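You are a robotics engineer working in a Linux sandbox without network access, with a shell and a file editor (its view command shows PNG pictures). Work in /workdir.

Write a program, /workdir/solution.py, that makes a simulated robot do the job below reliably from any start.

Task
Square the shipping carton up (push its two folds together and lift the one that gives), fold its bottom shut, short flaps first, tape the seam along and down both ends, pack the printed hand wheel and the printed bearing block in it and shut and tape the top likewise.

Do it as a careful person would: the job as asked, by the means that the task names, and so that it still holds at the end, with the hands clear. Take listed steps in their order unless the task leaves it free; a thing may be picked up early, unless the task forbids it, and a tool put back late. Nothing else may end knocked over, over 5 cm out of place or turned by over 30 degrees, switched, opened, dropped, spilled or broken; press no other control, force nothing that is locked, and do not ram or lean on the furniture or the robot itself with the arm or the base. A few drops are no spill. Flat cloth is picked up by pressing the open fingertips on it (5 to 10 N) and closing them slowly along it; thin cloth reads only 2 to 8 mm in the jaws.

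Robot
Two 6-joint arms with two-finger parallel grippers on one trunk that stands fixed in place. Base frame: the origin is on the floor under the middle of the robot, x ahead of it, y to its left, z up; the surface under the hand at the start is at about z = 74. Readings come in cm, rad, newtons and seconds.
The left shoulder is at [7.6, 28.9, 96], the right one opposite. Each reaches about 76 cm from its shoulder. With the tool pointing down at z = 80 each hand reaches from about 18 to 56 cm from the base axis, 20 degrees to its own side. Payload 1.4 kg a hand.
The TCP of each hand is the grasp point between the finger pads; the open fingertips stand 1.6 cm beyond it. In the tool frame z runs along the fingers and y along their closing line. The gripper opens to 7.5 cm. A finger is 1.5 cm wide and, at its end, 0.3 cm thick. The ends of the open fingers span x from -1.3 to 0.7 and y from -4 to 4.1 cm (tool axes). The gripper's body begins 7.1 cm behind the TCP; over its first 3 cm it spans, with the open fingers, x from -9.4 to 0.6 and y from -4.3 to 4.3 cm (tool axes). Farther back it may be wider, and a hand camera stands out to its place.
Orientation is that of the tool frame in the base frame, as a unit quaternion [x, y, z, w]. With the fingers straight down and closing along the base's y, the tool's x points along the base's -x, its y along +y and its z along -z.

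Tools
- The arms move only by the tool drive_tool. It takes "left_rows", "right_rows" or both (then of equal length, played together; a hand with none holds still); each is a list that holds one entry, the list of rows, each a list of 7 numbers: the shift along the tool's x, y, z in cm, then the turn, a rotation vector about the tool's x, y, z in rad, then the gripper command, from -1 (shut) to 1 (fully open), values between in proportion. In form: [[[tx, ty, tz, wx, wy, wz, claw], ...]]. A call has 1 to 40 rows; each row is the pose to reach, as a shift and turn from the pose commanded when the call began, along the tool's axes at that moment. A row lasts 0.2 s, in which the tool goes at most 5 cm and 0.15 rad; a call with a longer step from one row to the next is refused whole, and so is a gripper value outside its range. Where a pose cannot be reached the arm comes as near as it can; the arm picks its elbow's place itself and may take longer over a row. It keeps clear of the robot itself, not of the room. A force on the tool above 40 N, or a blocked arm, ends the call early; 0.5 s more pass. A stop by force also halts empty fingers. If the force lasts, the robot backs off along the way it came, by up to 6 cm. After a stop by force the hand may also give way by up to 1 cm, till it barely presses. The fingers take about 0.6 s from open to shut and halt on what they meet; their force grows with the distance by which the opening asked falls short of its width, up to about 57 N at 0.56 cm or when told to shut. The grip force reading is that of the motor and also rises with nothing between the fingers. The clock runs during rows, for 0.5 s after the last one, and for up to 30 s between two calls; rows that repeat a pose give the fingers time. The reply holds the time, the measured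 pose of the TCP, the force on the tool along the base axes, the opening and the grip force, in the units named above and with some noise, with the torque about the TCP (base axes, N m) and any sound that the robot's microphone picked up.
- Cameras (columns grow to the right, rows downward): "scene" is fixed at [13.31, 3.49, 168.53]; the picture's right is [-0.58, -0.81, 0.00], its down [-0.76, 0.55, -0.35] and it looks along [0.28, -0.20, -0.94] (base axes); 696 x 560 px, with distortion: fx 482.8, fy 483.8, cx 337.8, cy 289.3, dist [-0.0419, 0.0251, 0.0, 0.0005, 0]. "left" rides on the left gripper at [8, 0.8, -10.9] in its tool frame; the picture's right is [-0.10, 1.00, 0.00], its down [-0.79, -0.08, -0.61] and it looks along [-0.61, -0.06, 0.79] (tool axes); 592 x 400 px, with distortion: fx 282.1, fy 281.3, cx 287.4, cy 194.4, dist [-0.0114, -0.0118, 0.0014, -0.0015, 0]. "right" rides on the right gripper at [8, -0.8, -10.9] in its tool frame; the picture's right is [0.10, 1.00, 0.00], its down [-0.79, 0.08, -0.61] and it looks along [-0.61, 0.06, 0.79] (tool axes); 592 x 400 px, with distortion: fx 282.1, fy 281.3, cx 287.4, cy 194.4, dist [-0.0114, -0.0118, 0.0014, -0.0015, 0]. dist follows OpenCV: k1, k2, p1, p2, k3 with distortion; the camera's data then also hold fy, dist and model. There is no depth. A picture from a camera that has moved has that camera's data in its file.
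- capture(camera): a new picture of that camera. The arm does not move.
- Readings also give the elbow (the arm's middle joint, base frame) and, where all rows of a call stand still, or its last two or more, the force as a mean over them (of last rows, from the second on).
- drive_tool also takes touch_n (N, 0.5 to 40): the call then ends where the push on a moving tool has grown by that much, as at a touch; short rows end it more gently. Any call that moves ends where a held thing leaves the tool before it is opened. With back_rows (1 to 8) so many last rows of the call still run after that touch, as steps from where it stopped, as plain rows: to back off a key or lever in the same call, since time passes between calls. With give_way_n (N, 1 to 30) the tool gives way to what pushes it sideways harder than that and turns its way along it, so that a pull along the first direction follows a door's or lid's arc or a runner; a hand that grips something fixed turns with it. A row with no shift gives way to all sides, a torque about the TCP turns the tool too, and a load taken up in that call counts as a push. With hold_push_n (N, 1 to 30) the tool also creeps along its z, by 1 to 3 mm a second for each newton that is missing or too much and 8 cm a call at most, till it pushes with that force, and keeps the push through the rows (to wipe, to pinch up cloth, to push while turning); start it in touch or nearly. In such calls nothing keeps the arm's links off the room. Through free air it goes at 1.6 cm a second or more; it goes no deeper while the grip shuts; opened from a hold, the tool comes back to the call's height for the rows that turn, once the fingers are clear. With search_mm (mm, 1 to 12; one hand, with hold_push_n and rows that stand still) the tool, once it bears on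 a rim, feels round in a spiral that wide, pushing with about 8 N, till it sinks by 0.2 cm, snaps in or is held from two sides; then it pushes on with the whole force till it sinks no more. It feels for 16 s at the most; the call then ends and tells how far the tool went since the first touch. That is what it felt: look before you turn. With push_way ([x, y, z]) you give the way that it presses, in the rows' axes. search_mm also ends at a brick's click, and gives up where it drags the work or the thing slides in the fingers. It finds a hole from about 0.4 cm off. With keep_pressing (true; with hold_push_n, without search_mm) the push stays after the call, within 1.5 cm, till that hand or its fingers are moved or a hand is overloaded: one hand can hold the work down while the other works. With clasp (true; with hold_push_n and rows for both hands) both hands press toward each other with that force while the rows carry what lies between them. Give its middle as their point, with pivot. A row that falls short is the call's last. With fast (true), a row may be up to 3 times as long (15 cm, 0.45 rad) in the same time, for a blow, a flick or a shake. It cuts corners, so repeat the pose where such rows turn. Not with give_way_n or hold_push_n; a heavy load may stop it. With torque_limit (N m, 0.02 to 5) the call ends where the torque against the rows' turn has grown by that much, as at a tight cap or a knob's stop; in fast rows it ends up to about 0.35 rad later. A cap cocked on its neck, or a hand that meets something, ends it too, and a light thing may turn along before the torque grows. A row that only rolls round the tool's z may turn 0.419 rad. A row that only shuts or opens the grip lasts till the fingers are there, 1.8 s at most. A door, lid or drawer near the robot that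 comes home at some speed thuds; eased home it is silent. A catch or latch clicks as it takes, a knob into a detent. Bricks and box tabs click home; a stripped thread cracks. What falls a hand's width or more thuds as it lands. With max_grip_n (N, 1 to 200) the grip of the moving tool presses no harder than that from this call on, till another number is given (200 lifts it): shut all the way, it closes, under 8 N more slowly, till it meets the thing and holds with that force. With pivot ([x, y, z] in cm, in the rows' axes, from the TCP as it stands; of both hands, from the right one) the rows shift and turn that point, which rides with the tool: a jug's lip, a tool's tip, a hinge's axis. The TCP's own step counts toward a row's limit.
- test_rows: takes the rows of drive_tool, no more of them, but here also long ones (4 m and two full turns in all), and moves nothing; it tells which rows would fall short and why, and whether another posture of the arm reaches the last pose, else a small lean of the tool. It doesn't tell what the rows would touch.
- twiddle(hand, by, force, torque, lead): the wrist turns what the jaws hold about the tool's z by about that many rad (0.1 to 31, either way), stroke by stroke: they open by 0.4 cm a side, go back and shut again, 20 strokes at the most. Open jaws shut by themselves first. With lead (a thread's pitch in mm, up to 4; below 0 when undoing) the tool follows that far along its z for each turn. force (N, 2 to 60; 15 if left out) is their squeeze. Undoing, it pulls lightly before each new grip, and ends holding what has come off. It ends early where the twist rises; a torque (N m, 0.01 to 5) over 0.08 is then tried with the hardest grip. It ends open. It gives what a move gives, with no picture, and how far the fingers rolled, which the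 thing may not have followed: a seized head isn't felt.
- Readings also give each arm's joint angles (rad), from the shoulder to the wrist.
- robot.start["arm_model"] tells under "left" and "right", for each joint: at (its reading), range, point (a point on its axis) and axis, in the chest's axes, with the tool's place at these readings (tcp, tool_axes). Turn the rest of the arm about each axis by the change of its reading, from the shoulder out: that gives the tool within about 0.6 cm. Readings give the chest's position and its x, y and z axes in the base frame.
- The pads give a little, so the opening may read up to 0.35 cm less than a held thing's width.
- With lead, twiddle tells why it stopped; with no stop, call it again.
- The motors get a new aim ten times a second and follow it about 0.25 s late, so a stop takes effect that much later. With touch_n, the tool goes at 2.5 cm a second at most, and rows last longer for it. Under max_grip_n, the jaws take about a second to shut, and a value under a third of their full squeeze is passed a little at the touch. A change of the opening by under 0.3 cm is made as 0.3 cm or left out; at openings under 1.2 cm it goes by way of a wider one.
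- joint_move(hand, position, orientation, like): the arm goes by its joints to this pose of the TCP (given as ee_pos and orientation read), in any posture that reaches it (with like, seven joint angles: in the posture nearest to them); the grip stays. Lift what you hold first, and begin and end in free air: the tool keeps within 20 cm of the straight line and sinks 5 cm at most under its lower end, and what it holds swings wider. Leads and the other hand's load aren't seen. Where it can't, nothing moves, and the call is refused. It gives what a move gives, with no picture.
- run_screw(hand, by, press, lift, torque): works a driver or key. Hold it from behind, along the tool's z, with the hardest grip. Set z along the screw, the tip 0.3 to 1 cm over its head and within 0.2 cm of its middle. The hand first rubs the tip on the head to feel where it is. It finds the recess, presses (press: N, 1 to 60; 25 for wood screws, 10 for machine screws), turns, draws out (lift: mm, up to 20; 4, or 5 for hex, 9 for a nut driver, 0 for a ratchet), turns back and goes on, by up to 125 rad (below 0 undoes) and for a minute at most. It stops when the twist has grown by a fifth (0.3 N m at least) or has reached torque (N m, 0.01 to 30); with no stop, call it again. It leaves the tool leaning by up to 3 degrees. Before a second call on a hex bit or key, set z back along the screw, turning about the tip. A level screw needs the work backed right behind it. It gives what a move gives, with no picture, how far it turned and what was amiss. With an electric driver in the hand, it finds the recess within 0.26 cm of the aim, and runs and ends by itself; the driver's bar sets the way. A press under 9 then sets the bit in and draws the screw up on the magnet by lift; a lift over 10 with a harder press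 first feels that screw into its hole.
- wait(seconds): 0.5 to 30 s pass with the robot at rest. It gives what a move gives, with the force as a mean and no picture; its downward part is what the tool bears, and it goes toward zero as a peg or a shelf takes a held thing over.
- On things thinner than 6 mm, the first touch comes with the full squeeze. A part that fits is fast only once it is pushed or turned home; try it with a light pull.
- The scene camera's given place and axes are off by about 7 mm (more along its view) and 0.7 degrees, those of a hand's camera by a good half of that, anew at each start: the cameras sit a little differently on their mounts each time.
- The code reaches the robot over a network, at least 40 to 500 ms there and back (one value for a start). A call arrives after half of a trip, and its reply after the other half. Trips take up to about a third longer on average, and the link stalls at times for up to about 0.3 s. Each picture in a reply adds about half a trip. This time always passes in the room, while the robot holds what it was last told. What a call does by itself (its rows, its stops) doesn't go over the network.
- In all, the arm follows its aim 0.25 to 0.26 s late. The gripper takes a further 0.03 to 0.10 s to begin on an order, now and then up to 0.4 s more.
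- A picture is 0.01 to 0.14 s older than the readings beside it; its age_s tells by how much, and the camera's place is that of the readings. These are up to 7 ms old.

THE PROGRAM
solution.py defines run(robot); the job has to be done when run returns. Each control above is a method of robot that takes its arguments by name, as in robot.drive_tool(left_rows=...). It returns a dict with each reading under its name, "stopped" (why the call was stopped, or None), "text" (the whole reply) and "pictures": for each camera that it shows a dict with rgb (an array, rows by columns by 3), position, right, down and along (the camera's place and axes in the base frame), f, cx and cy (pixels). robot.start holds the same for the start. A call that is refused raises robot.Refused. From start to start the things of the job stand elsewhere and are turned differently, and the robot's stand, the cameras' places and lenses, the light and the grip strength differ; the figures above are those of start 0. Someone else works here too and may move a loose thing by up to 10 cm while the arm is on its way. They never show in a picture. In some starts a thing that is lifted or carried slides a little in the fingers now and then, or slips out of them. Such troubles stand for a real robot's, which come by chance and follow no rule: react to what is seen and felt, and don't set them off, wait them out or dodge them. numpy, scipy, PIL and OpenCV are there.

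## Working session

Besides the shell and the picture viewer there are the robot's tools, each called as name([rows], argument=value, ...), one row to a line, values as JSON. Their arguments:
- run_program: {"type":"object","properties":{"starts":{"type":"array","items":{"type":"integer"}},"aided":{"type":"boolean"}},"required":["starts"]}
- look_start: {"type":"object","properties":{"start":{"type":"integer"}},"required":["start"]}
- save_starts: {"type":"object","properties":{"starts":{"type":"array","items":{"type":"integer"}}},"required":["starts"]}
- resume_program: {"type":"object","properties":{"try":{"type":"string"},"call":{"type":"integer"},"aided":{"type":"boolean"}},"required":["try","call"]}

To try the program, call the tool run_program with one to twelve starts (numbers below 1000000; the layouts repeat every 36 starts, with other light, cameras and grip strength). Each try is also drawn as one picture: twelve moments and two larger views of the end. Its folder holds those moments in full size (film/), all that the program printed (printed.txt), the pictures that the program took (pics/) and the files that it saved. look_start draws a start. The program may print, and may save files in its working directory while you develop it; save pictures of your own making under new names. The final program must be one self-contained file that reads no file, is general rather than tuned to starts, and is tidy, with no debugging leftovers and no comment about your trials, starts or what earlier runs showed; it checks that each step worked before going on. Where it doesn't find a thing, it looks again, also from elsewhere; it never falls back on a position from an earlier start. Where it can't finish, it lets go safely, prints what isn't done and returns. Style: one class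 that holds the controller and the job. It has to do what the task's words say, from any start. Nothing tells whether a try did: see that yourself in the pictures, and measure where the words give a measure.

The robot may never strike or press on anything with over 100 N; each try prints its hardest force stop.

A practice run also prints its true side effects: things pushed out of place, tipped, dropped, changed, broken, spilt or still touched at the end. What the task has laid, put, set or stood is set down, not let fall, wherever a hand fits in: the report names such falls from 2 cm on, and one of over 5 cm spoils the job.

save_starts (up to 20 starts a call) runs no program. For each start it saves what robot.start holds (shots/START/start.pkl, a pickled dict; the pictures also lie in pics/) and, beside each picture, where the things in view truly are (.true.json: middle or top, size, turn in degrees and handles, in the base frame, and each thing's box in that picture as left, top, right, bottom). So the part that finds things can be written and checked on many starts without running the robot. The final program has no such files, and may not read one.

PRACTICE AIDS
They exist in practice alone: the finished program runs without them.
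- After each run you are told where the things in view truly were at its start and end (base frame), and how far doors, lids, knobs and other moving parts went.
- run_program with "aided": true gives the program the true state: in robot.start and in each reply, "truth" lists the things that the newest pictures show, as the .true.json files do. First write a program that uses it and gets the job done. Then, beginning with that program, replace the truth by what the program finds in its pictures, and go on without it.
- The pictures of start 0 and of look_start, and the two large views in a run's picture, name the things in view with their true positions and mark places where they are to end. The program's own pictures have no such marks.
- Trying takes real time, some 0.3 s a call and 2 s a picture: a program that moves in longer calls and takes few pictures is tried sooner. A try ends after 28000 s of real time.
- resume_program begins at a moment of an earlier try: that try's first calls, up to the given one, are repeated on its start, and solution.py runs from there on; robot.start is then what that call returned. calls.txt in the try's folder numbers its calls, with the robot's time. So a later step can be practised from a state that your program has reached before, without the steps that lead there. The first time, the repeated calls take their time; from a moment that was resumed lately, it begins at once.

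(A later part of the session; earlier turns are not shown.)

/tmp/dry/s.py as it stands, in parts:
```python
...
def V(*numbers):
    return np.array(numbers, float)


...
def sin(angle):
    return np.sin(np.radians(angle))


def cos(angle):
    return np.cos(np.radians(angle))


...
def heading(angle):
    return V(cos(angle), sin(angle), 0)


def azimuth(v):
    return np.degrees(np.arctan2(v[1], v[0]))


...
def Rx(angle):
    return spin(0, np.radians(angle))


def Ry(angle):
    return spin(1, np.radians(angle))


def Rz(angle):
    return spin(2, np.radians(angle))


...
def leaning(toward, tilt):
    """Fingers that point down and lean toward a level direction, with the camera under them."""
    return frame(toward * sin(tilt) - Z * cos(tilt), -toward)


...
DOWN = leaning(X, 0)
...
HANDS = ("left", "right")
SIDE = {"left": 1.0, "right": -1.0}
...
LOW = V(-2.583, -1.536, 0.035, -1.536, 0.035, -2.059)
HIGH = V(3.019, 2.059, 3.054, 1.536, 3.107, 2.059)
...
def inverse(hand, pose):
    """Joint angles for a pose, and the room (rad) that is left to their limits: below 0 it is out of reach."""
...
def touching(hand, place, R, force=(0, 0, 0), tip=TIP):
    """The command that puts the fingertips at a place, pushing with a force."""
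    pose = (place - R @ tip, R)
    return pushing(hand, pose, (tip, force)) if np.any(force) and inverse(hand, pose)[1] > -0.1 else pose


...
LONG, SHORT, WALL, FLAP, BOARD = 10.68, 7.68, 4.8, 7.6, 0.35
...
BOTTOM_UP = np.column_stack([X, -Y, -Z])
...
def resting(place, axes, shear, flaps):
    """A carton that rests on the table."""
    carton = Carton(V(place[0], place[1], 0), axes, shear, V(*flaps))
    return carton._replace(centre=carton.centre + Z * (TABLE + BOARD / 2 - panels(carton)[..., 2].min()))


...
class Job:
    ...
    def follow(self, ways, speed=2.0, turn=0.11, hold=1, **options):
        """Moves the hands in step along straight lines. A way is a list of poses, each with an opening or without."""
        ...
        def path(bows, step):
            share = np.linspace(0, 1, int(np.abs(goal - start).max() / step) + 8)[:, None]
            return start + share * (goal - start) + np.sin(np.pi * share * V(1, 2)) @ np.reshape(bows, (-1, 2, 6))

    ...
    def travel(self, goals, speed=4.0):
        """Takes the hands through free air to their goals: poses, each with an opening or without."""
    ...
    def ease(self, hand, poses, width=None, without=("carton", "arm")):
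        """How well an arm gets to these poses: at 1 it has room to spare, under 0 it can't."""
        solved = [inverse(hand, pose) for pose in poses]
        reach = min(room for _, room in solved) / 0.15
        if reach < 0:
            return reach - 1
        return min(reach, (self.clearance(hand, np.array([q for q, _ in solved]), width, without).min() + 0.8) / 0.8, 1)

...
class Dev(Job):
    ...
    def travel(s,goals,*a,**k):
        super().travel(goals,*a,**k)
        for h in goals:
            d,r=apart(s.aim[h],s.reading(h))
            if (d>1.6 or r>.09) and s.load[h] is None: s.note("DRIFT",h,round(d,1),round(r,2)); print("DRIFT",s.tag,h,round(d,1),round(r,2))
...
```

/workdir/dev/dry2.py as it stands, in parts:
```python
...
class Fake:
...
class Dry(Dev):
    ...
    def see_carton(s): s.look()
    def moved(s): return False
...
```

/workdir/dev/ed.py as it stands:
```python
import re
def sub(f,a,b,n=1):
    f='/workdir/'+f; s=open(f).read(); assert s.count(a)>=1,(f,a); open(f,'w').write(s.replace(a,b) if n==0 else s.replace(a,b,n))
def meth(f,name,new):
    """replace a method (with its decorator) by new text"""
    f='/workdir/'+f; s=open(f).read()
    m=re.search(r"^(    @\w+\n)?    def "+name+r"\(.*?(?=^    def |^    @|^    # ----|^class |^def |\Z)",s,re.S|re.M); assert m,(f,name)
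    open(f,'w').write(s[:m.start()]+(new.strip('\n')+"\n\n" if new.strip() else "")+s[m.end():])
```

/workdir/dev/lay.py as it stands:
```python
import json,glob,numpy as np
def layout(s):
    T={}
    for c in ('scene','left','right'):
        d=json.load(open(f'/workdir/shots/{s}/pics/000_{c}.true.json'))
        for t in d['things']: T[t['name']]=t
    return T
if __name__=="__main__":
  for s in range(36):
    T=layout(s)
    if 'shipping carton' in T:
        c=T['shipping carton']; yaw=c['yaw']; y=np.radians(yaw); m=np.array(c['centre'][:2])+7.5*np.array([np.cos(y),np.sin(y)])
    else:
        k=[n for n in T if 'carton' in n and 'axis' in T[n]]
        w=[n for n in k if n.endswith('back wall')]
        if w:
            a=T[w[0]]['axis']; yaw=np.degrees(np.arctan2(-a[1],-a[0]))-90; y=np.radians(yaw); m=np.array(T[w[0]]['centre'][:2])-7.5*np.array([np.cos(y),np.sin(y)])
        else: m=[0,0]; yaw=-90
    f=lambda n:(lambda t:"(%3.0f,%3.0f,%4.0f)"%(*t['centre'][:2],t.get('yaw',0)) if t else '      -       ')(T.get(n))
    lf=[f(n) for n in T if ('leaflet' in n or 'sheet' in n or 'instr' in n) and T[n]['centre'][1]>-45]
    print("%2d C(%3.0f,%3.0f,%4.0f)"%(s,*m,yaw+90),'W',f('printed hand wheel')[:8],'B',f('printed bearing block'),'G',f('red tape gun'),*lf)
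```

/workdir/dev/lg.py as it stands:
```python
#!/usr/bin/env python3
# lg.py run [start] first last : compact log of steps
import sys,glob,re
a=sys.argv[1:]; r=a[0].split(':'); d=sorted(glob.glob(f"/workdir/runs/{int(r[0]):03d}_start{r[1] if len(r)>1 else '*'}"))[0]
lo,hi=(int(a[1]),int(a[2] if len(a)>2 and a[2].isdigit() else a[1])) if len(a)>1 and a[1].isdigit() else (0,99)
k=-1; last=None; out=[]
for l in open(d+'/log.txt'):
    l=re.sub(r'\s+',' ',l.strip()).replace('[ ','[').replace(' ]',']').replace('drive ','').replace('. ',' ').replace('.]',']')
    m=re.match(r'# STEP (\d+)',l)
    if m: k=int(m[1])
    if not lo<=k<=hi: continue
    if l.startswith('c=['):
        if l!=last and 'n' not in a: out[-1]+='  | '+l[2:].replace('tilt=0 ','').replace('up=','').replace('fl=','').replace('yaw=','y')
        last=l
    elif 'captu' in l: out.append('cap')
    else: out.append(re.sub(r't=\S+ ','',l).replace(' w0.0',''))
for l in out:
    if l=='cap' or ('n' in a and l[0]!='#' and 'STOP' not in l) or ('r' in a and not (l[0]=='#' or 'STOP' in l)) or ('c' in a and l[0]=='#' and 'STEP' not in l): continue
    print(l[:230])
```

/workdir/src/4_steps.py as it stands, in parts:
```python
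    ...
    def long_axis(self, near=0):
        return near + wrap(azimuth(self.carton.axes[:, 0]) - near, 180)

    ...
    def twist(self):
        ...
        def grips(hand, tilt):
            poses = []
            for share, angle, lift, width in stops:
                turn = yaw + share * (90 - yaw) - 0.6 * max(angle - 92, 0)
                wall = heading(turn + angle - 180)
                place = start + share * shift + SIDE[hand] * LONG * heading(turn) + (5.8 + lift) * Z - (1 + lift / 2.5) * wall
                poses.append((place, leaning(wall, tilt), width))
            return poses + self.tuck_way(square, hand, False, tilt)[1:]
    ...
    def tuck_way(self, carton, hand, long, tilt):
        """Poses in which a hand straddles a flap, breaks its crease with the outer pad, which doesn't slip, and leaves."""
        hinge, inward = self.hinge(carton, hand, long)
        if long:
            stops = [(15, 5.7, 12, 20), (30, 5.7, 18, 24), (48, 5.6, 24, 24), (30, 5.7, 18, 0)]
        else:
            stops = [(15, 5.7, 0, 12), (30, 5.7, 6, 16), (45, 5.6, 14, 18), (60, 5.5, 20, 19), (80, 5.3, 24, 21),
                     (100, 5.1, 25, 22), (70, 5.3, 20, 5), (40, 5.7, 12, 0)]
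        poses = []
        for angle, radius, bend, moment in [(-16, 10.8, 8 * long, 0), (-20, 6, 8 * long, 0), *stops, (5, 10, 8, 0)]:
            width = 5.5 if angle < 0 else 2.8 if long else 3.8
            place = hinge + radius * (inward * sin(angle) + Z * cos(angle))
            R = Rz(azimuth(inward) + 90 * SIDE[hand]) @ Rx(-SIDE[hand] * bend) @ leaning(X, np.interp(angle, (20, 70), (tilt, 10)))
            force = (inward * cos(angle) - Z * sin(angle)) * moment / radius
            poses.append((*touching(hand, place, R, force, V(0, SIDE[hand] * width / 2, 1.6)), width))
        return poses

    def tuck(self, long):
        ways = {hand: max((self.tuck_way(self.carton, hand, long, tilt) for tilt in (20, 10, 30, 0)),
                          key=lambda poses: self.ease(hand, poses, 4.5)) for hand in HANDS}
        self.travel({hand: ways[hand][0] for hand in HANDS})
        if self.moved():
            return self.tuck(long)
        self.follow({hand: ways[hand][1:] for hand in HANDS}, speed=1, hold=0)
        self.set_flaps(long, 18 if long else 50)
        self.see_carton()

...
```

resume_program(try="074_start9", call=115, aided=true)

```text
start 9: the program ran to its end; ended at 383 s after 27 calls; force stops 0; side effects: none; picture: runs/077_start9/film.png
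truly, at the start (base frame, cm): shipping carton middle [45.9, -10.9, 74.2], turned -86.0 degrees; printed hand wheel middle [35.6, 8.7, 75.5], turned 158.0 degrees; shipping carton inside top [41.7, -11.2, 81.8], turned -86.0 degrees; printed bearing block middle [46.3, 9.5, 75.7], turned 164.0 degrees; shipping carton back bottom flap middle [38.3, -26.4, 75.1], turned to 0.0 degrees (shut 90.0, open 0.0); shipping carton front bottom flap middle [37.2, -11.5, 74.2], turned to 0.0 degrees (shut 90.0, open 0.0); shipping carton left bottom flap middle [37.4, -8.4, 74.8], turned to 0.0 degrees (shut 90.0, open 0.0); shipping carton back wall middle [46.9, -25.8, 75.1], turned to 178.0 degrees (shut 90.0, open 0.0); shipping carton left wall middle [45.6, -7.9, 74.8], turned to 2.0 degrees (shut 90.0, open 0.0); shipping carton back top flap middle [55.5, -25.2, 75.1], turned to 0.0 degrees (shut 90.0, open 0.0); shipping carton front top flap middle [54.5, -10.2, 74.2], turned to 0.0 degrees (shut 90.0, open 0.0); shipping carton left top flap middle [53.9, -7.3, 74.8], turned to 0.0 degrees (shut 90.0, open 0.0); red tape gun middle [50.2, -45.8, 76.9], turned 2.0 degrees; carton leaflet middle [75.4, -8.4, 87.3], turned -94.0 degrees
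truly, at the end (base frame, cm): shipping carton middle [38.5, -14.2, 86.4], turned -25.0 degrees; printed hand wheel middle [35.8, 15.8, 75.5], turned 131.0 degrees; printed bearing block middle [56.3, 16.6, 75.7], turned 162.0 degrees; shipping carton front bottom flap middle [39.8, -11.4, 93.5], turned to 53.3 degrees (shut 90.0, open 0.0); shipping carton left bottom flap middle [35.8, -4.6, 90.6], turned to 94.1 degrees (shut 90.0, open 0.0); shipping carton right bottom flap middle [48.4, -10.1, 90.6], turned to 93.9 degrees (shut 90.0, open 0.0); shipping carton back bottom flap middle [44.3, -3.3, 93.5], turned to 53.3 degrees (shut 90.0, open 0.0); shipping carton left wall middle [32.4, -2.8, 86.4], turned to 87.4 degrees (shut 90.0, open 0.0); shipping carton right wall middle [51.7, -11.9, 86.4], turned to 87.4 degrees (shut 90.0, open 0.0); shipping carton front top flap middle [38.5, -14.1, 77.8], turned to 0.6 degrees (shut 90.0, open 0.0); shipping carton back wall middle [45.6, -0.5, 86.4], turned to 92.6 degrees (shut 90.0, open 0.0); shipping carton left top flap middle [32.3, -2.8, 78.2], turned to -1.1 degrees (shut 90.0, open 0.0); shipping carton back top flap middle [45.6, -0.6, 77.8], turned to 0.3 degrees (shut 90.0, open 0.0); red tape gun middle [50.2, -45.8, 76.9], turned 2.0 degrees; carton leaflet middle [75.4, -8.4, 87.3], turned -94.0 degrees
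truly, parts that move: shipping carton back bottom flap turns from 90 (shut) to 0 (open) degrees: 0 at the start, -1.4 to 90.4 on the way, 53.3 at the end; shipping carton front bottom flap turns from 90 (shut) to 0 (open) degrees: 0 at the start, 0 to 90.4 on the way, 53.3 at the end; shipping carton left bottom flap turns from 90 (shut) to 0 (open) degrees: 0 at the start, 0 to 94.1 on the way, 94.1 at the end; shipping carton back wall turns from 90 (shut) to 0 (open) degrees: 178 at the start, 91.9 to 178 on the way, 92.6 at the end; shipping carton left wall turns from 90 (shut) to 0 (open) degrees: 2 at the start, 2 to 88.1 on the way, 87.4 at the end; shipping carton back top flap turns from 90 (shut) to 0 (open) degrees: 0 at the start, -1.3 to 0.4 on the way, 0.3 at the end; shipping carton front top flap turns from 90 (shut) to 0 (open) degrees: 0 at the start, 0 to 2.2 on the way, 0.6 at the end; shipping carton left top flap turns from 90 (shut) to 0 (open) degrees: 0 at the start, -1.2 to 0 on the way, -1.1 at the end
DONE 8 142 t 383 real 51
```

```bash
cd /workdir; python3 dev/lg.py 77 8 8 c | cut -c1-220
```

```text
# STEP 8 fold long
[116] l15 [44.9 0.4 103.4] F[-2.1 1.5 -2.2] w5.45 r15 [38.1 -14.5 103.6] F[2.6 1 0.4] w5.54  | [42.1 -7.4 86.4] -t y154 sh=88 94 0 94 -1|-1 1 0 0
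cap  | [42.1 -7.4 86.4] -t y154 sh=88 94 0 94 -1|-1 - 0 0
[118] l3 [44.7 -0.2 100.4] F[3.8 -3.1 2.6] w5.45 r3 [38.3 -14.1 100.7] F[1.3 0.7 1.4] w5.54
[119] l3 [44.2 -1.1 98.6] F[1.6 -0.4 -0.4] w4.97 r3 [38.9 -13 98.9] F[2.4 0.9 0] w4.94
[120] l3 [43.6 -2.2 98.6] F[3.5 3.1 1.7] w3.4 r3 [39.5 -11.9 98.9] F[1 -0.9 2.7] w3.38  | [42.3 -7.1 86.4] -t y155 sh=88 94 7 94 5|-1 - 0 0
[121] l3 [43.3 -3 98.2] F[-2.3 9.5 4.7] w2.83 r3 [40.1 -10.6 98.3] F[1.2 -2.6 5.6] w2.81  | [42.2 -7.3 86.4] -t y155 sh=87 94 29 94 18|-1 - 0 -1
[122] l3 [42.9 -4.1 97.5] F[5.8 0.5 7.7] w2.78 r3 [40.5 -10 97.7] F[-4.2 -3.9 1.5] w2.78  | [42.2 -7.3 86.4] -t y155 sh=87 94 41 94 40|-1 - 0 -1
[123] l3 [43.3 -3.1 98.6] F[4 -0.8 0.8] w2.78 r3 [39.6 -11.2 98.9] F[-1.9 -1.7 -0.6] w2.78  | [42.1 -7.3 86.4] -t y155 sh=87 94 22 94 20|-1 - 0 -1
[124] l3 [43.6 -2.5 101.1] F[-0.3 1 -1] w2.78 r3 [39.5 -11.8 101.4] F[-3.7 -1.4 -2.6] w2.78  | [42.1 -7.3 86.4] -t y155 sh=87 94 19 94 18|-1 - 0 -1
[125] l2 [43.8 -2 102.8] F[1.6 -1.3 -0.3] w2.78 r2 [39.2 -12.2 103] F[0.4 -1 0.2] w2.78
[126] l13 [47.9 29.9 86.1] F[-0.2 0.7 0.5] w2.78 r13 [38.1 -29.9 97.9] F[-2.7 0.3 -1.6] w2.78
cap  | [42.1 -7.3 86.4] -t y155 sh=87 94 19 94 18|-1 2 0 -1
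[128] l19 [47.4 4.5 98.2] F[1.7 -0.8 -0.2] w1.49 r19 [36.4 -18.9 98.1] F[0.7 -0.3 -1] w1.49
[130] l3 [46.2 2.3 98.2] F[-0.7 -0.3 -0.2] w1.49 r3 [37.5 -16.7 98] F[-1.7 -0.6 -0.4] w1.49
[131] l3 [45.2 0.2 98.1] F[-5.8 1.8 -1.4] w1.49 r3 [38.6 -14.7 98.1] F[-1.2 -1.2 -0.7] w1.49
[132] l3 [44.4 -1.4 97.2] F[-3.9 4.2 -1.5] w1.49 r3 [39.2 -13.3 97.4] F[-1.3 -1.9 2.3] w1.49  | [42 -7.5 86.4] -t y155 sh=87 94 26 94 26|-1 2 0 -1
[133] l3 [43.8 -2.7 96.3] F[4.3 2.1 7.7] w1.46 r3 [39.8 -11.9 96.3] F[-1.9 -2.4 6.8] w1.49  | [42 -7.4 86.4] -t y155 sh=87 94 44 94 45|-1 1 0 -0
[134] l3 [43.4 -3.5 94.6] F[-0.1 0.7 9.6] w1.46 r3 [40.4 -11.1 94.5] F[0.1 0.8 7.6] w1.49  | [42 -7.5 86.4] -t y155 sh=87 94 69 94 73|-1 1 0 -1
[135] l3 [43.4 -3.4 93.4] F[-2.7 0.6 10.8] w1.46 r3 [40 -11.4 92.7] F[-0.2 0.3 6.5] w1.49  | [41.9 -7.5 86.4] -t y155 sh=87 94 90 94 90|-1 2 0 -1
[136] wait t=373.7
[137] l3 [43.3 -3.3 94.2] F[-3.8 1.4 2.6] w1.49 r3 [39.9 -11.5 93.8] F[-0.2 -0.7 0.7] w1.49  | [42 -7.4 86.4] -t y155 sh=87 94 78 94 80|-1 1 0 0
[138] l3 [44 -2.5 96.2] F[-4.4 0.4 -1.1] w1.49 r3 [39.7 -12.3 96] F[0.4 0.4 -1.2] w1.49  | [42 -7.3 86.4] -t y155 sh=87 94 53 94 53|-1 1 0 0
[139] l3 [45.2 -0.2 97.8] F[-4.1 1.5 -1.2] w1.49 r3 [38.8 -14.5 97.6] F[0.8 0.8 -1.2] w1.49
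[140] l2 [46.1 1.6 98.8] F[-7.9 1.9 -2.6] w1.49 r2 [38 -16.2 98.5] F[0.1 1 -2.8] w1.49
[141] l19 [48 29.9 86] F[-2.7 -0.4 0.8] w1.49
```

```bash
cd /workdir; cat > /tmp/t.py <<'E'
import sys; sys.path.insert(0,'/workdir/dev'); sys.argv=sys.argv[:1]
exec(open('/workdir/dev/dry2.py').read().split("def one")[0])
j=Dry(Fake(33)); j.edge=19.7
for (x,y,yaw,top) in ((42,-13,-37,0),(42,-13,-42,0),(42,-7,-25,0),(47,-9,-28,0),(39,-11,-25,1),(48,1,-16,1)):
  j.carton=resting((x,y),Rz(yaw)@(np.eye(3) if top else BOTTOM_UP),90,(90,90*top,90*top,0))
  for h in HANDS:
    print(x,y,yaw,h,[round(j.ease(h,j.tuck_way(j.carton,h,True,t),4.5),2) for t in (-10,0,10,20,30,40)])
    if yaw==-42: print(np.degrees([inverse(h,p)[0] for p in j.tuck_way(j.carton,h,True,20)]).round())
print(np.degrees(LOW),np.degrees(HIGH))
E
python3 /tmp/t.py
```

```text
42 -13 -37 left [np.float64(-12.29), np.float64(-10.05), np.float64(-7.56), np.float64(-4.86), np.float64(-2.41), np.float64(0.0)]
42 -13 -37 right [np.float64(-1.45), np.float64(0.46), 1, 1, 1, 1]
42 -13 -42 left [np.float64(-12.87), np.float64(-10.63), np.float64(-8.14), np.float64(-5.43), np.float64(-3.1), np.float64(-1.78)]
[[39. 57. 14. 89. 82.  0.]
 [40. 61. 14. 85. 82.  1.]
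 [41. 62. 14. 84. 78.  3.]
 [41. 63. 14. 85. 72.  4.]
 [40. 65. 14. 86. 66.  4.]
 [41. 63. 14. 85. 72.  4.]
 [42. 58. 14. 88. 82.  3.]]
42 -13 -42 right [np.float64(-1.17), np.float64(0.59), 1, 1, 1, 1]
[[ 21.   1.  90.  72. 104.  62.]
 [ 22.   2. 100.  61. 104.  63.]
 [ 23.   3. 101.  52. 101.  65.]
 [ 21.   1. 105.  46.  96.  65.]
 [ 19.   1. 110.  40.  90.  64.]
 [ 21.   1. 105.  50.  98.  64.]
 [ 23.   6.  86.  72. 105.  65.]]
42 -7 -25 left [np.float64(-8.8), np.float64(-6.64), np.float64(-4.25), np.float64(-1.67), 1, 1]
42 -7 -25 right [np.float64(-2.34), np.float64(-1.01), 1, 1, 1, 1]
47 -9 -28 left [np.float64(-12.29), np.float64(-10.04), np.float64(-7.55), np.float64(-4.86), np.float64(-2.38), np.float64(0.0)]
47 -9 -28 right [np.float64(-4.16), np.float64(-2.05), np.float64(0.58), 1, 1, 1]
39 -11 -25 left [np.float64(-6.66), np.float64(-4.32), np.float64(-1.79), 1, 1, 1]
39 -11 -25 right [1, 1, 1, 1, 1, 1]
48 1 -16 left [np.float64(-6.54), np.float64(-4.14), np.float64(-1.58), 1, 1, 1]
48 1 -16 right [np.float64(-3.11), np.float64(-2.1), 1, 1, 1, 1]
[-148.  -88.    2.  -88.    2. -118.] [173. 118. 175.  88. 178. 118.]
```

```bash
cd /workdir; python3 - <<'E'
import sys; sys.path.insert(0,'dev')
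from ed import *
sub('src/4_steps.py',"""            place = hinge + radius * (inward * sin(angle) + Z * cos(angle))
            R = Rz(azimuth(inward) + 90 * SIDE[hand]) @ Rx(-SIDE[hand] * bend) @ leaning(X, np.interp(angle, (20, 70), (tilt, 10)))
""","""            place = hinge + radius * (inward * sin(angle) + Z * cos(angle)) - 1.5 * long * heading(yaw)
            R = Rz(yaw) @ Rx(-SIDE[hand] * bend) @ leaning(X, tilt if long else np.interp(angle, (20, 70), (tilt, 10)))
""")
sub('src/4_steps.py',"""        poses = []
        for angle, radius, bend, moment in [(-16""","""        poses, yaw = [], azimuth(inward) + 90 * SIDE[hand]
        for angle, radius, bend, moment in [(-16""")
sub('src/4_steps.py',"for tilt in (20, 10, 30, 0))","for tilt in (20, 10, 30, 40, 48))")
E
python3 /tmp/t.py | grep -v '^ *\[' | sed 's/np.float64//g'; python3 dev/build.py run=77 first=9
```

```text
42 -13 -37 left [(-11.4), (-9.18), (-6.71), (-4.03), (-1.19), 1]
42 -13 -37 right [(-1.28), (0.55), 1, 1, 1, 1]
42 -13 -42 left [(-11.98), (-9.76), (-7.28), (-4.6), (-1.73), 1]
42 -13 -42 right [(-1.03), (0.66), 1, 1, 1, 1]
42 -7 -25 left [(-7.93), (-5.8), (-3.44), (0.01), 1, 1]
42 -7 -25 right [(-1.99), (0.18), 1, 1, 1, 1]
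47 -9 -28 left [(-11.39), (-9.17), (-6.7), (-4.03), (-1.2), 1]
47 -9 -28 right [(-3.97), (-1.62), (0.76), 1, 1, 1]
39 -11 -25 left [(-5.77), (-3.44), (-1.02), 1, 1, 1]
39 -11 -25 right [1, 1, 1, 1, 1, 1]
48 1 -16 left [(-5.62), (-3.25), (0.27), 1, 1, 1]
48 1 -16 right [(-2.97), (-1.19), 1, 1, 1, 1]
resume 077_start9 call 142
```

resume_program(try="077_start9", call=142, aided=true)

```text
start 9: the program ran to its end; ended at 587 s after 99 calls; force stops 0; side effects: none; picture: runs/078_start9/film.png
truly, at the start (base frame, cm): shipping carton middle [45.9, -10.9, 74.2], turned -86.0 degrees; printed hand wheel middle [35.6, 8.7, 75.5], turned 158.0 degrees; shipping carton inside top [41.7, -11.2, 81.8], turned -86.0 degrees; printed bearing block middle [46.3, 9.5, 75.7], turned 164.0 degrees; shipping carton back bottom flap middle [38.3, -26.4, 75.1], turned to 0.0 degrees (shut 90.0, open 0.0); shipping carton front bottom flap middle [37.2, -11.5, 74.2], turned to 0.0 degrees (shut 90.0, open 0.0); shipping carton left bottom flap middle [37.4, -8.4, 74.8], turned to 0.0 degrees (shut 90.0, open 0.0); shipping carton back wall middle [46.9, -25.8, 75.1], turned to 178.0 degrees (shut 90.0, open 0.0); shipping carton left wall middle [45.6, -7.9, 74.8], turned to 2.0 degrees (shut 90.0, open 0.0); shipping carton back top flap middle [55.5, -25.2, 75.1], turned to 0.0 degrees (shut 90.0, open 0.0); shipping carton front top flap middle [54.5, -10.2, 74.2], turned to 0.0 degrees (shut 90.0, open 0.0); shipping carton left top flap middle [53.9, -7.3, 74.8], turned to 0.0 degrees (shut 90.0, open 0.0); red tape gun middle [50.2, -45.8, 76.9], turned 2.0 degrees; carton leaflet middle [75.4, -8.4, 87.3], turned -94.0 degrees
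truly, at the end (base frame, cm): shipping carton middle [63.6, -15.5, 85.1], turned 175.0 degrees; printed hand wheel middle [35.8, 15.8, 75.5], turned 131.0 degrees; shipping carton inside top [67.4, -8.1, 82.4], turned 175.0 degrees; printed bearing block middle [56.3, 16.6, 75.7], turned 162.0 degrees; red tape gun middle [43.0, -42.8, 76.9], turned 34.0 degrees; shipping carton front top flap middle [57.1, -15.0, 90.7], turned to 0.2 degrees (shut 90.0, open 0.0); shipping carton right top flap middle [51.0, -6.8, 82.4], turned to 1.0 degrees (shut 90.0, open 0.0); shipping carton back top flap middle [58.2, 0.2, 90.7], turned to 1.2 degrees (shut 90.0, open 0.0); shipping carton back wall middle [64.7, -0.2, 85.1], turned to 90.7 degrees (shut 90.0, open 0.0); shipping carton left top flap middle [64.9, -8.0, 98.6], turned to -0.9 degrees (shut 90.0, open 0.0); shipping carton right wall middle [57.2, -7.2, 77.0], turned to 89.3 degrees (shut 90.0, open 0.0); shipping carton front bottom flap middle [67.5, -12.0, 82.0], turned to 90.6 degrees (shut 90.0, open 0.0); shipping carton right bottom flap middle [62.7, -7.6, 77.3], turned to 97.3 degrees (shut 90.0, open 0.0); shipping carton left wall middle [71.1, -8.5, 93.2], turned to 89.3 degrees (shut 90.0, open 0.0); shipping carton back bottom flap middle [68.0, -4.3, 82.0], turned to 90.7 degrees (shut 90.0, open 0.0); shipping carton left bottom flap middle [71.7, -8.5, 87.7], turned to 95.7 degrees (shut 90.0, open 0.0)
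truly, parts that move: shipping carton back bottom flap turns from 90 (shut) to 0 (open) degrees: 0 at the start, -1.4 to 90.8 on the way, 90.7 at the end; shipping carton front bottom flap turns from 90 (shut) to 0 (open) degrees: 0 at the start, 0 to 90.8 on the way, 90.6 at the end; shipping carton left bottom flap turns from 90 (shut) to 0 (open) degrees: 0 at the start, 0 to 97.7 on the way, 95.7 at the end; shipping carton back wall turns from 90 (shut) to 0 (open) degrees: 178 at the start, 90.7 to 178 on the way, 90.7 at the end; shipping carton left wall turns from 90 (shut) to 0 (open) degrees: 2 at the start, 2 to 89.3 on the way, 89.3 at the end; shipping carton back top flap turns from 90 (shut) to 0 (open) degrees: 0 at the start, -1.3 to 7.5 on the way, 1.2 at the end; shipping carton front top flap turns from 90 (shut) to 0 (open) degrees: 0 at the start, 0 to 2.3 on the way, 0.2 at the end; shipping carton left top flap turns from 90 (shut) to 0 (open) degrees: 0 at the start, -1.2 to 0 on the way, -0.9 at the end
FAIL 11 tip over call 240: Trouble('carton lies otherwise c=[64.2 -7.9 85.1] up=+a yaw=176 tilt=41 sh=89 fl=96 91 97 91|-1 0 1 1') @ tip_over:1017 > see_carton:1431 > adopt:1416
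```

```bash
cd /workdir; python3 dev/lg.py 78 11 11 c | cut -c1-220;  python3 dev/lg.py 78 10 10 r | grep -c RIP; cat dev/cp.py
```

```text
# STEP 11 tip over
[234] l20 [36.2 5 95.3] F[0.9 -1 -0.2] w7.48 r20 [29.1 -10.6 95.3] F[-0.3 -1.7 -1.2] w7.48  | [41.9 -7.1 86.4] -t y155 sh=89 97 91 98 91|-1 - - 1
cap  | [41.9 -7.1 86.4] -t y155 sh=89 97 91 98 91|-1 - - -
[236] l12 [34.7 1.9 92.7] F[0.6 8.4 2.6] w7.51 r12 [30.7 -7.2 93.2] F[-6.3 -8.8 4.4] w7.51  | [42.3 -6.9 86.4] -t y154 sh=89 96 91 98 91|-1 - - -
[237] l31 [49.5 -2.7 98.2] F[3.8 12 14.5] w7.51 r31 [49.6 -12.6 97.5] F[2.2 -14.9 18.4] w7.51  | [52.3 -7.6 88] +a y175 tilt=20 sh=89 96 91 98 91|-1 - - -
[238] l10 [46.1 1.3 99.9] F[-5.1 2.6 -3.1] w7.48 r10 [46.3 -15.7 99.8] F[-3.4 0.1 -1.5] w7.48  | [64.2 -7.9 85.1] +a y176 tilt=41 sh=89 96 91 97 91|-1 - - -
[239] l10 [47.9 29.8 86.1] F[-1.2 -0.2 0.3] w7.48 r10 [38.1 -30 97.8] F[1.6 -0.1 0.3] w7.48
cap  | [64.2 -7.9 85.1] +a y176 tilt=41 sh=89 96 91 97 91|-1 0 1 1
21
#!/usr/bin/env python3
# cp.py run[:start] name... : montage of cap pickles (number) or film frames (fN)
import sys,glob,cv2,pickle,numpy as np
r=sys.argv[1].split(':'); d=sorted(glob.glob(f"/workdir/runs/{int(r[0]):03d}_start{r[1] if len(r)>1 else '*'}"))[0]
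def get(i):
    if i[0]=='f': return cv2.imread(sorted(glob.glob(d+'/film/*'))[int(i[1:])])
    f=sorted(glob.glob(d+'/cap*.pkl'))[-1] if i=='last' else glob.glob(d+f'/cap{int(i):03d}_*.pkl')[0]
    return pickle.load(open(f,'rb'))['pic']['rgb'][...,::-1]
ims=[get(i) for i in sys.argv[2:]]
W=560 if len(ims)>1 else 700
ims=[cv2.resize(np.clip(i*1.25,0,255).astype('u1'),(W,int(W*i.shape[0]/i.shape[1])),interpolation=cv2.INTER_AREA) for i in ims]
H=max(i.shape[0] for i in ims); ims=[cv2.copyMakeBorder(i,0,H-i.shape[0],0,0,0) for i in ims]
if len(ims)%2 and len(ims)>1: ims.append(ims[0]*0)
cv2.imwrite('/tmp/a.png',np.vstack([np.hstack(ims[i:i+2]) for i in range(0,len(ims),2)]))
```

View /workdir/runs/078_start9/film.png

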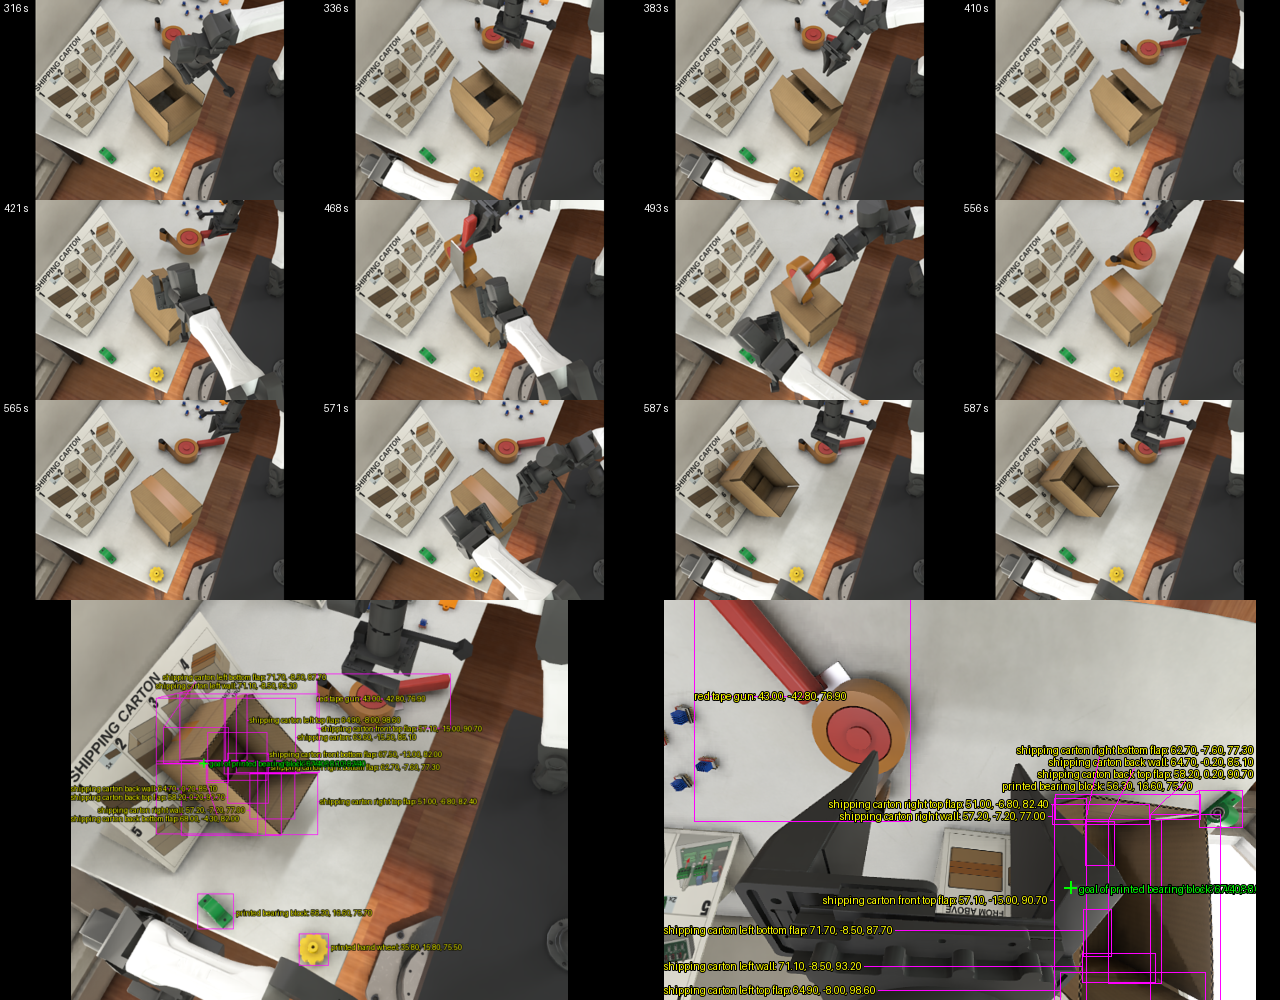

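```bash
cd /workdir; python3 - <<'E'
import sys; sys.path.insert(0,'dev')
from ed import *
meth('src/4_steps.py','tip_over','''
    def tip_over(self):
        """Clasps the long walls at their near upper corners, with the pads of the outer fingers. Lifted there, the
        carton swings its far lower edge back; then it is rolled over that edge onto its far wall."""
        carton, yaw, tall = self.carton, self.long_axis(), WALL + FLAP
        edge = np.clip(self.edge + 17, 44, self.foot - 12) - tall
        corner = carton.axes.T @ (Rz(yaw) @ V(2.1 - LONG, 0, WALL - 1.9))
        stops = [(0, 3, 0, 3), (0, 1, 0, 0), (0, 0, 5, 0), *[(f, 0, 5, 0.5 + 3 * f) for f in np.linspace(0.1, 0.6, 6)],
                 *[(f, 0, 5, 0) for f in np.linspace(0.6, 1, 5)], (1, 0, 5, -1.3), (1, 1, 0, -1), (1, 3, 0, 3)]

        def tipped(share):
            turn = yaw * max(1 - share / 0.6, 0)
            x = np.interp(share, (0, 0.6, 1), (carton.centre[0] + LONG, edge - 2, edge))
            x += tall * sin(90 * share) - LONG * cos(90 * share)
            return resting((x, carton.centre[1]), Rz(turn) @ Ry(90 * share) @ Rz(-yaw) @ carton.axes, 90, carton.flaps), turn

        def clasps(hand, pitches):
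            poses = []
            for share, gap, force, lift in stops:
                now, turn = tipped(share)
                outward = SIDE[hand] * heading(90 + turn)
                R = Rz(turn) @ Ry(-np.interp(share, (0, 0.6, 1), pitches)) @ Rx(-SIDE[hand] * 33) @ DOWN
                place = now.centre + now.axes @ corner + outward * (SHORT + BOARD / 2 + gap) + lift * Z
                poses.append((*touching(hand, place, R, -force * outward, V(0, SIDE[hand] * 3.75, 1.6)), 7.5))
            return poses
        ways = {hand: max((clasps(hand, pitches) for pitches in product((30, 40, 15), (0, 12, 25), (10, 25, 35))),
                          key=lambda poses: self.ease(hand, poses, 7.5)) for hand in HANDS}
        self.travel({hand: ways[hand][0] for hand in HANDS})
        if self.moved():
            return self.tip_over()
        self.follow({hand: ways[hand][1:3] for hand in HANDS}, speed=0.8)
        self.follow({hand: ways[hand][3:9] for hand in HANDS}, speed=1, hold=3)
        self.follow({hand: ways[hand][9:-2] for hand in HANDS}, speed=1)
        self.follow({hand: ways[hand][-2:] for hand in HANDS}, speed=0.8, hold=0)
        self.carton = tipped(1)[0]
        self.see_carton()
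''')
E
python3 dev/dry2.py 9 33 11 22; python3 dev/build.py run=78 first=11 last=11 chunk=3
```

```text
9 rt39 st 42,-7,-25 45,-1,-13 DONE 22 327 t 780 real 45 8fold l:arms=-1.20 18fold l:arms=-1.62
33 rt45 st 42,-13,-37 39,-11,-25 DONE 22 336 t 794 real 52 8fold l:arms=-0.65 18fold l:arms=-1.67 20tape:rleaf=-0.40
11 rt42 st 46,-3,-22 47,-1,-19 DONE 22 328 t 788 real 50 8fold l:arms=-1.22 18fold l:arms=-1.69
22 rt38 st 47,-9,-28 47,1,-16 DONE 22 326 t 776 real 46 8fold l:arms=-0.57 13pack b:rhigh=-102.80 16fold s:rtight=1.26 18fold l:arms=-1.67
resume 078_start9 call 233
```

resume_program(try="078_start9", call=233, aided=true)

```text
start 9: the program ran to its end; ended at 604 s after 28 calls; force stops 0; side effects: none; picture: runs/079_start9/film.png
truly, at the start (base frame, cm): shipping carton middle [45.9, -10.9, 74.2], turned -86.0 degrees; printed hand wheel middle [35.6, 8.7, 75.5], turned 158.0 degrees; shipping carton inside top [41.7, -11.2, 81.8], turned -86.0 degrees; printed bearing block middle [46.3, 9.5, 75.7], turned 164.0 degrees; shipping carton back bottom flap middle [38.3, -26.4, 75.1], turned to 0.0 degrees (shut 90.0, open 0.0); shipping carton front bottom flap middle [37.2, -11.5, 74.2], turned to 0.0 degrees (shut 90.0, open 0.0); shipping carton left bottom flap middle [37.4, -8.4, 74.8], turned to 0.0 degrees (shut 90.0, open 0.0); shipping carton back wall middle [46.9, -25.8, 75.1], turned to 178.0 degrees (shut 90.0, open 0.0); shipping carton left wall middle [45.6, -7.9, 74.8], turned to 2.0 degrees (shut 90.0, open 0.0); shipping carton back top flap middle [55.5, -25.2, 75.1], turned to 0.0 degrees (shut 90.0, open 0.0); shipping carton front top flap middle [54.5, -10.2, 74.2], turned to 0.0 degrees (shut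 90.0, open 0.0); shipping carton left top flap middle [53.9, -7.3, 74.8], turned to 0.0 degrees (shut 90.0, open 0.0); red tape gun middle [50.2, -45.8, 76.9], turned 2.0 degrees; carton leaflet middle [75.4, -8.4, 87.3], turned -94.0 degrees
truly, at the end (base frame, cm): shipping carton middle [43.5, -14.8, 84.8], turned 91.0 degrees; printed hand wheel middle [35.8, 15.8, 75.5], turned 131.0 degrees; printed bearing block middle [56.3, 16.6, 75.7], turned 162.0 degrees; shipping carton front top flap middle [34.9, -14.9, 84.8], turned to 0.1 degrees (shut 90.0, open 0.0); shipping carton left top flap middle [35.1, -7.4, 95.6], turned to -1.1 degrees (shut 90.0, open 0.0); shipping carton left wall middle [43.4, -7.2, 95.5], turned to 89.3 degrees (shut 90.0, open 0.0); red tape gun middle [42.6, -42.7, 76.9], turned 33.0 degrees; shipping carton front bottom flap middle [48.2, -10.9, 84.9], turned to 90.6 degrees (shut 90.0, open 0.0); shipping carton left bottom flap middle [47.5, -7.1, 91.7], turned to 94.8 degrees (shut 90.0, open 0.0); shipping carton back wall middle [43.2, 0.6, 84.9], turned to 90.7 degrees (shut 90.0, open 0.0); shipping carton back bottom flap middle [48.1, -3.1, 84.8], turned to 90.7 degrees (shut 90.0, open 0.0); shipping carton right bottom flap middle [47.4, -6.9, 78.0], turned to 96.6 degrees (shut 90.0, open 0.0); shipping carton back top flap middle [34.6, 0.4, 84.9], turned to 0.8 degrees (shut 90.0, open 0.0); shipping carton right top flap middle [35.1, -7.1, 74.2], turned to 1.0 degrees (shut 90.0, open 0.0); shipping carton right wall middle [43.4, -6.9, 74.2], turned to 89.3 degrees (shut 90.0, open 0.0); stepper driver middle [46.5, -64.0, 75.1], turned 82.0 degrees
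truly, parts that move: shipping carton back bottom flap turns from 90 (shut) to 0 (open) degrees: 0 at the start, 0 to 90.8 on the way, 90.7 at the end; shipping carton front bottom flap turns from 90 (shut) to 0 (open) degrees: 0 at the start, 0 to 90.7 on the way, 90.6 at the end; shipping carton left bottom flap turns from 90 (shut) to 0 (open) degrees: 0 at the start, 0 to 97.1 on the way, 94.8 at the end; shipping carton back wall turns from 90 (shut) to 0 (open) degrees: 178 at the start, 90.7 to 178 on the way, 90.7 at the end; shipping carton left wall turns from 90 (shut) to 0 (open) degrees: 2 at the start, 2 to 89.3 on the way, 89.3 at the end; shipping carton back top flap turns from 90 (shut) to 0 (open) degrees: 0 at the start, 0 to 4.9 on the way, 0.8 at the end; shipping carton front top flap turns from 90 (shut) to 0 (open) degrees: 0 at the start, -3.2 to 1.3 on the way, 0.1 at the end; shipping carton left top flap turns from 90 (shut) to 0 (open) degrees: 0 at the start, -1.1 to 0 on the way, -1.1 at the end
DONE 11 261 t 604 real 34
```

```bash
cd /workdir; python3 dev/lg.py 79 11 11 c | cut -c1-170
```

```text
# STEP 11 tip over
[234] l20 [36.1 5 95.3] F[1.6 -0.3 -0.7] w7.48 r20 [29.1 -10.6 95.4] F[1.2 0 -0.4] w7.48  | [41.9 -7.2 86.4] -t y155 sh=89 96 91 98 91|-1 - - 1
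[236] l3 [35.7 3.8 93.7] F[0.6 0.1 1.9] w7.48 r3 [29.6 -9.6 93.6] F[-0.4 -0.4 0.8] w7.48
[237] l3 [35.1 2.9 92.6] F[1.2 -0.6 1.3] w7.48 r3 [30.2 -8.3 92.7] F[-0.2 -2.6 0.4] w7.48
[238] l3 [34.5 2.1 92.8] F[0.6 3.2 -0.1] w7.51 r3 [30.6 -7.4 93.3] F[-2.7 -3.1 -0.9] w7.51  | [42 -6.9 86.4] -t y154 sh=89 96 91 98 91|-1 - - 1
[239] l3 [34.6 1.9 92.7] F[3.5 6.3 4.4] w7.51 r3 [30.7 -7.2 93.2] F[-4.3 -6.5 3.9] w7.51  | [42.2 -6.8 86.4] -t y154 sh=89 96 91 98 91|-1 - - 1
[240] l3 [33.7 1.4 94.8] F[1.7 4.8 -2.1] w7.51 r3 [30.2 -7.8 95.2] F[-5.5 -6.2 -2.5] w7.51  | [41.1 -6.9 87.4] -t y156 tilt=6 sh=89 96 91 98 91|-1 - - 1
[241] l3 [32.7 0.8 97] F[-0.4 6.8 -3] w7.51 r3 [29.7 -8.6 97.2] F[-1.9 -4.1 -2.2] w7.51  | [39.8 -6.9 88.4] -t y158 tilt=14 sh=89 96 91 98 91|-1 - - 1
[242] l3 [31.9 0.2 99.1] F[-0.6 5.1 -2.7] w7.51 r3 [29.5 -9.4 99.5] F[-3.8 -4.9 -2.1] w7.51  | [38.4 -7 89.5] -t y160 tilt=22 sh=89 96 91 98 91|-1 - - 1
[243] l3 [31.3 -0.6 101.3] F[-1 5.8 -1.7] w7.51 r3 [29.5 -10.4 101.6] F[-2.7 -3.7 -3.1] w7.51  | [36.6 -7.1 90.3] -t y163 tilt=34 sh=89 96 91 98 91|-1 - - 1
[244] l3 [30.9 -1.6 103.6] F[-3 6.9 -2.8] w7.51 r3 [30 -11.6 103.6] F[-4 -5.4 -3.7] w7.51  | [31.1 -7.2 90.7] +a y172 tilt=22 sh=89 96 91 98 91|-1 - - 1
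[245] l3 [30.8 -2.2 104.5] F[2.4 2.4 1.1] w7.51 r3 [30.9 -12.2 104.4] F[-2.3 -3.4 -1.5] w7.51  | [31.9 -7.6 91.6] +a y178 tilt=26 sh=89 96 91 98 91|-1 - - 1
[246] l3 [30.8 -2.2 104.5] F[-1.4 5.1 -0.4] w7.51 r3 [30.9 -12.2 104.4] F[-1.4 -4.4 -1.6] w7.51  | [31.9 -7.6 91.6] +a y178 tilt=26 sh=89 95 91 98 91|-1 - - 1
[247] l3 [30.9 -2.2 102.2] F[2.7 1.8 0.3] w7.51 r3 [31 -12.3 102.2] F[1.8 -3 0.9] w7.51  | [32.1 -7.6 89.4] +a y177 tilt=27 sh=89 95 91 97 91|-1 - - 1
[248] l3 [33.3 -2.1 101.9] F[-3.4 6.5 -1.4] w7.51 r3 [33.4 -12.2 101.9] F[-2.8 -4.4 -1.5] w7.51  | [34.4 -7.5 89.1] +a y178 tilt=26 sh=89 95 91 97 91|-1 - - 1
[249] l3 [35.5 -2.1 101.7] F[-4.3 7.2 -2.3] w7.51 r3 [35.8 -12.1 101.7] F[-2.7 -4.5 -2.4] w7.51  | [36 -7.6 88.8] +a y179 tilt=21 sh=89 95 91 97 91|-1 - - 1
[250] l3 [38 -2.1 101] F[-3 6.1 -1.8] w7.51 r3 [38.2 -12.2 100.9] F[-2.4 -4.8 -2.2] w7.51  | [37.6 -7.7 88.2] +a y178 tilt=16 sh=89 95 91 97 91|-1 - - 1
[251] l3 [40.5 -2.2 100.2] F[-1.3 4.5 -0.5] w7.51 r3 [40.5 -12.3 100.1] F[-2.4 -4.6 -1.9] w7.51  | [39.3 -7.9 87.5] +a y178 tilt=12 sh=89 95 91 97 91|-1 - - 1
[252] l3 [42.8 -2.2 99.2] F[-4.8 6.2 -2.2] w7.51 r3 [42.9 -12.3 99.2] F[4.7 -3.7 0.3] w7.51  | [41 -8 86.7] +a y178 tilt=9 sh=89 95 91 97 91|-1 - - 1
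[253] l3 [45 -2.2 98.1] F[-3.7 6.5 0.8] w7.51 r3 [44.9 -12.3 97.9] F[4.7 -3.9 4.2] w7.51  | [42.4 -7.9 85.8] +a y177 tilt=7 sh=89 95 91 97 91|-1 - - 1
[254] l3 [46.5 -2.5 97.1] F[2 3.4 4.1] w7.51 r3 [46.3 -12.5 96.5] F[4.7 -5.9 3.1] w7.51  | [43.4 -7.4 85.4] +a y178 tilt=3 sh=89 95 91 97 91|-1 - - 1
[255] l2 [46.5 -2.5 96.5] F[1.3 4 3.5] w7.51 r2 [46.2 -12.6 95.8] F[-0.2 -5.5 3] w7.51  | [43.4 -7.2 85.1] +a y178 tilt=2 sh=89 95 91 97 91|-1 - - 1
[256] l3 [46.2 -1.4 95.9] F[3 -2.3 1.3] w7.48 r3 [46.2 -13 95.8] F[-0.9 0.5 -0.8] w7.48  | [43.4 -7.1 84.8] +a y-179 tilt=1 sh=89 95 91 97 91|-1 - - 1
[257] l3 [46.3 -0.1 97.3] F[-3.8 1.3 -1.5] w7.48 r3 [46.3 -14.4 97] F[-0.9 0.1 -1.8] w7.48  | [43.4 -7.1 84.9] +a y-179 tilt=1 sh=89 95 91 97 91|-1 - - 1
[258] l3 [46.4 1.1 98.9] F[-1.5 0 -1] w7.48 r3 [46.3 -15.5 99] F[-4 -0.3 -2.7] w7.48
[259] l1 [46.4 1.4 99.5] F[-1.8 -0.6 -1.1] w7.48 r1 [46.2 -15.8 99.7] F[-2.3 0.4 -1.3] w7.48
[260] l10 [47.8 29.8 86.1] F[-1 0.5 0.7] w7.48 r10 [38 -29.9 98] F[2.1 0.2 0.2] w7.48
cap  | [43.4 -7.1 84.8] +a y-179 tilt=1 sh=89 95 91 - 91|-1 0 1 1
```

```bash
cd /workdir; python3 dev/build.py run=79 first=12 inspect=1
```

```text
resume 079_start9 call 261
```

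resume_program(try="079_start9", call=261, aided=true)

```text
start 9: the program ran to its end; ended at 1033 s after 178 calls; force stops 0; side effects: none; picture: runs/080_start9/film.png
truly, at the start (base frame, cm): shipping carton middle [45.9, -10.9, 74.2], turned -86.0 degrees; printed hand wheel middle [35.6, 8.7, 75.5], turned 158.0 degrees; shipping carton inside top [41.7, -11.2, 81.8], turned -86.0 degrees; printed bearing block middle [46.3, 9.5, 75.7], turned 164.0 degrees; shipping carton back bottom flap middle [38.3, -26.4, 75.1], turned to 0.0 degrees (shut 90.0, open 0.0); shipping carton front bottom flap middle [37.2, -11.5, 74.2], turned to 0.0 degrees (shut 90.0, open 0.0); shipping carton left bottom flap middle [37.4, -8.4, 74.8], turned to 0.0 degrees (shut 90.0, open 0.0); shipping carton back wall middle [46.9, -25.8, 75.1], turned to 178.0 degrees (shut 90.0, open 0.0); shipping carton left wall middle [45.6, -7.9, 74.8], turned to 2.0 degrees (shut 90.0, open 0.0); shipping carton back top flap middle [55.5, -25.2, 75.1], turned to 0.0 degrees (shut 90.0, open 0.0); shipping carton front top flap middle [54.5, -10.2, 74.2], turned to 0.0 degrees (shut 90.0, open 0.0); shipping carton left top flap middle [53.9, -7.3, 74.8], turned to 0.0 degrees (shut 90.0, open 0.0); red tape gun middle [50.2, -45.8, 76.9], turned 2.0 degrees; carton leaflet middle [75.4, -8.4, 87.3], turned -94.0 degrees
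truly, at the end (base frame, cm): shipping carton middle [48.9, 5.3, 79.0], turned -19.0 degrees; red tape gun middle [50.2, -46.1, 76.9], turned 1.0 degrees; stepper driver middle [46.5, -64.0, 75.1], turned 82.0 degrees; stepper driver middle [53.9, -64.0, 75.1], turned -5.0 degrees; stepper driver middle [42.7, -69.5, 75.1], turned -90.0 degrees; stepper driver middle [50.2, -69.5, 75.1], turned -98.0 degrees; stepper driver middle [57.7, -69.5, 75.1], turned 100.0 degrees; shipping carton front top flap middle [47.7, 1.6, 83.8], turned to 90.8 degrees (shut 90.0, open 0.0); shipping carton left top flap middle [40.0, 0.2, 82.8], turned to 99.2 degrees (shut 90.0, open 0.0); shipping carton left wall middle [36.5, 1.3, 79.0], turned to 89.2 degrees (shut 90.0, open 0.0); shipping carton right top flap middle [53.1, -4.3, 83.0], turned to 96.4 degrees (shut 90.0, open 0.0); shipping carton back top flap middle [45.5, -5.8, 83.8], turned to 90.6 degrees (shut 90.0, open 0.0); shipping carton right wall middle [56.7, -5.5, 79.0], turned to 89.2 degrees (shut 90.0, open 0.0); shipping carton back wall middle [44.2, -9.4, 79.0], turned to 90.8 degrees (shut 90.0, open 0.0); fan mount middle [39.2, -86.0, 74.7], turned -90.0 degrees; control unit middle [53.2, -86.0, 78.6], turned -90.0 degrees
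truly, parts that move: shipping carton back bottom flap turns from 90 (shut) to 0 (open) degrees: 0 at the start, 0 to 90.8 on the way, 90 at the end; shipping carton front bottom flap turns from 90 (shut) to 0 (open) degrees: 0 at the start, 0 to 90.6 on the way, 90.2 at the end; shipping carton left bottom flap turns from 90 (shut) to 0 (open) degrees: 0 at the start, 0 to 95.9 on the way, 90.6 at the end; shipping carton back wall turns from 90 (shut) to 0 (open) degrees: 178 at the start, 90.7 to 178 on the way, 90.8 at the end; shipping carton left wall turns from 90 (shut) to 0 (open) degrees: 2 at the start, 2 to 89.3 on the way, 89.2 at the end; shipping carton back top flap turns from 90 (shut) to 0 (open) degrees: 0 at the start, -2.1 to 90.7 on the way, 90.6 at the end; shipping carton front top flap turns from 90 (shut) to 0 (open) degrees: 0 at the start, -1.4 to 90.8 on the way, 90.8 at the end; shipping carton left top flap turns from 90 (shut) to 0 (open) degrees: 0 at the start, -8.5 to 158.7 on the way, 99.2 at the end
DONE 22 439 t 1033 real 404
```

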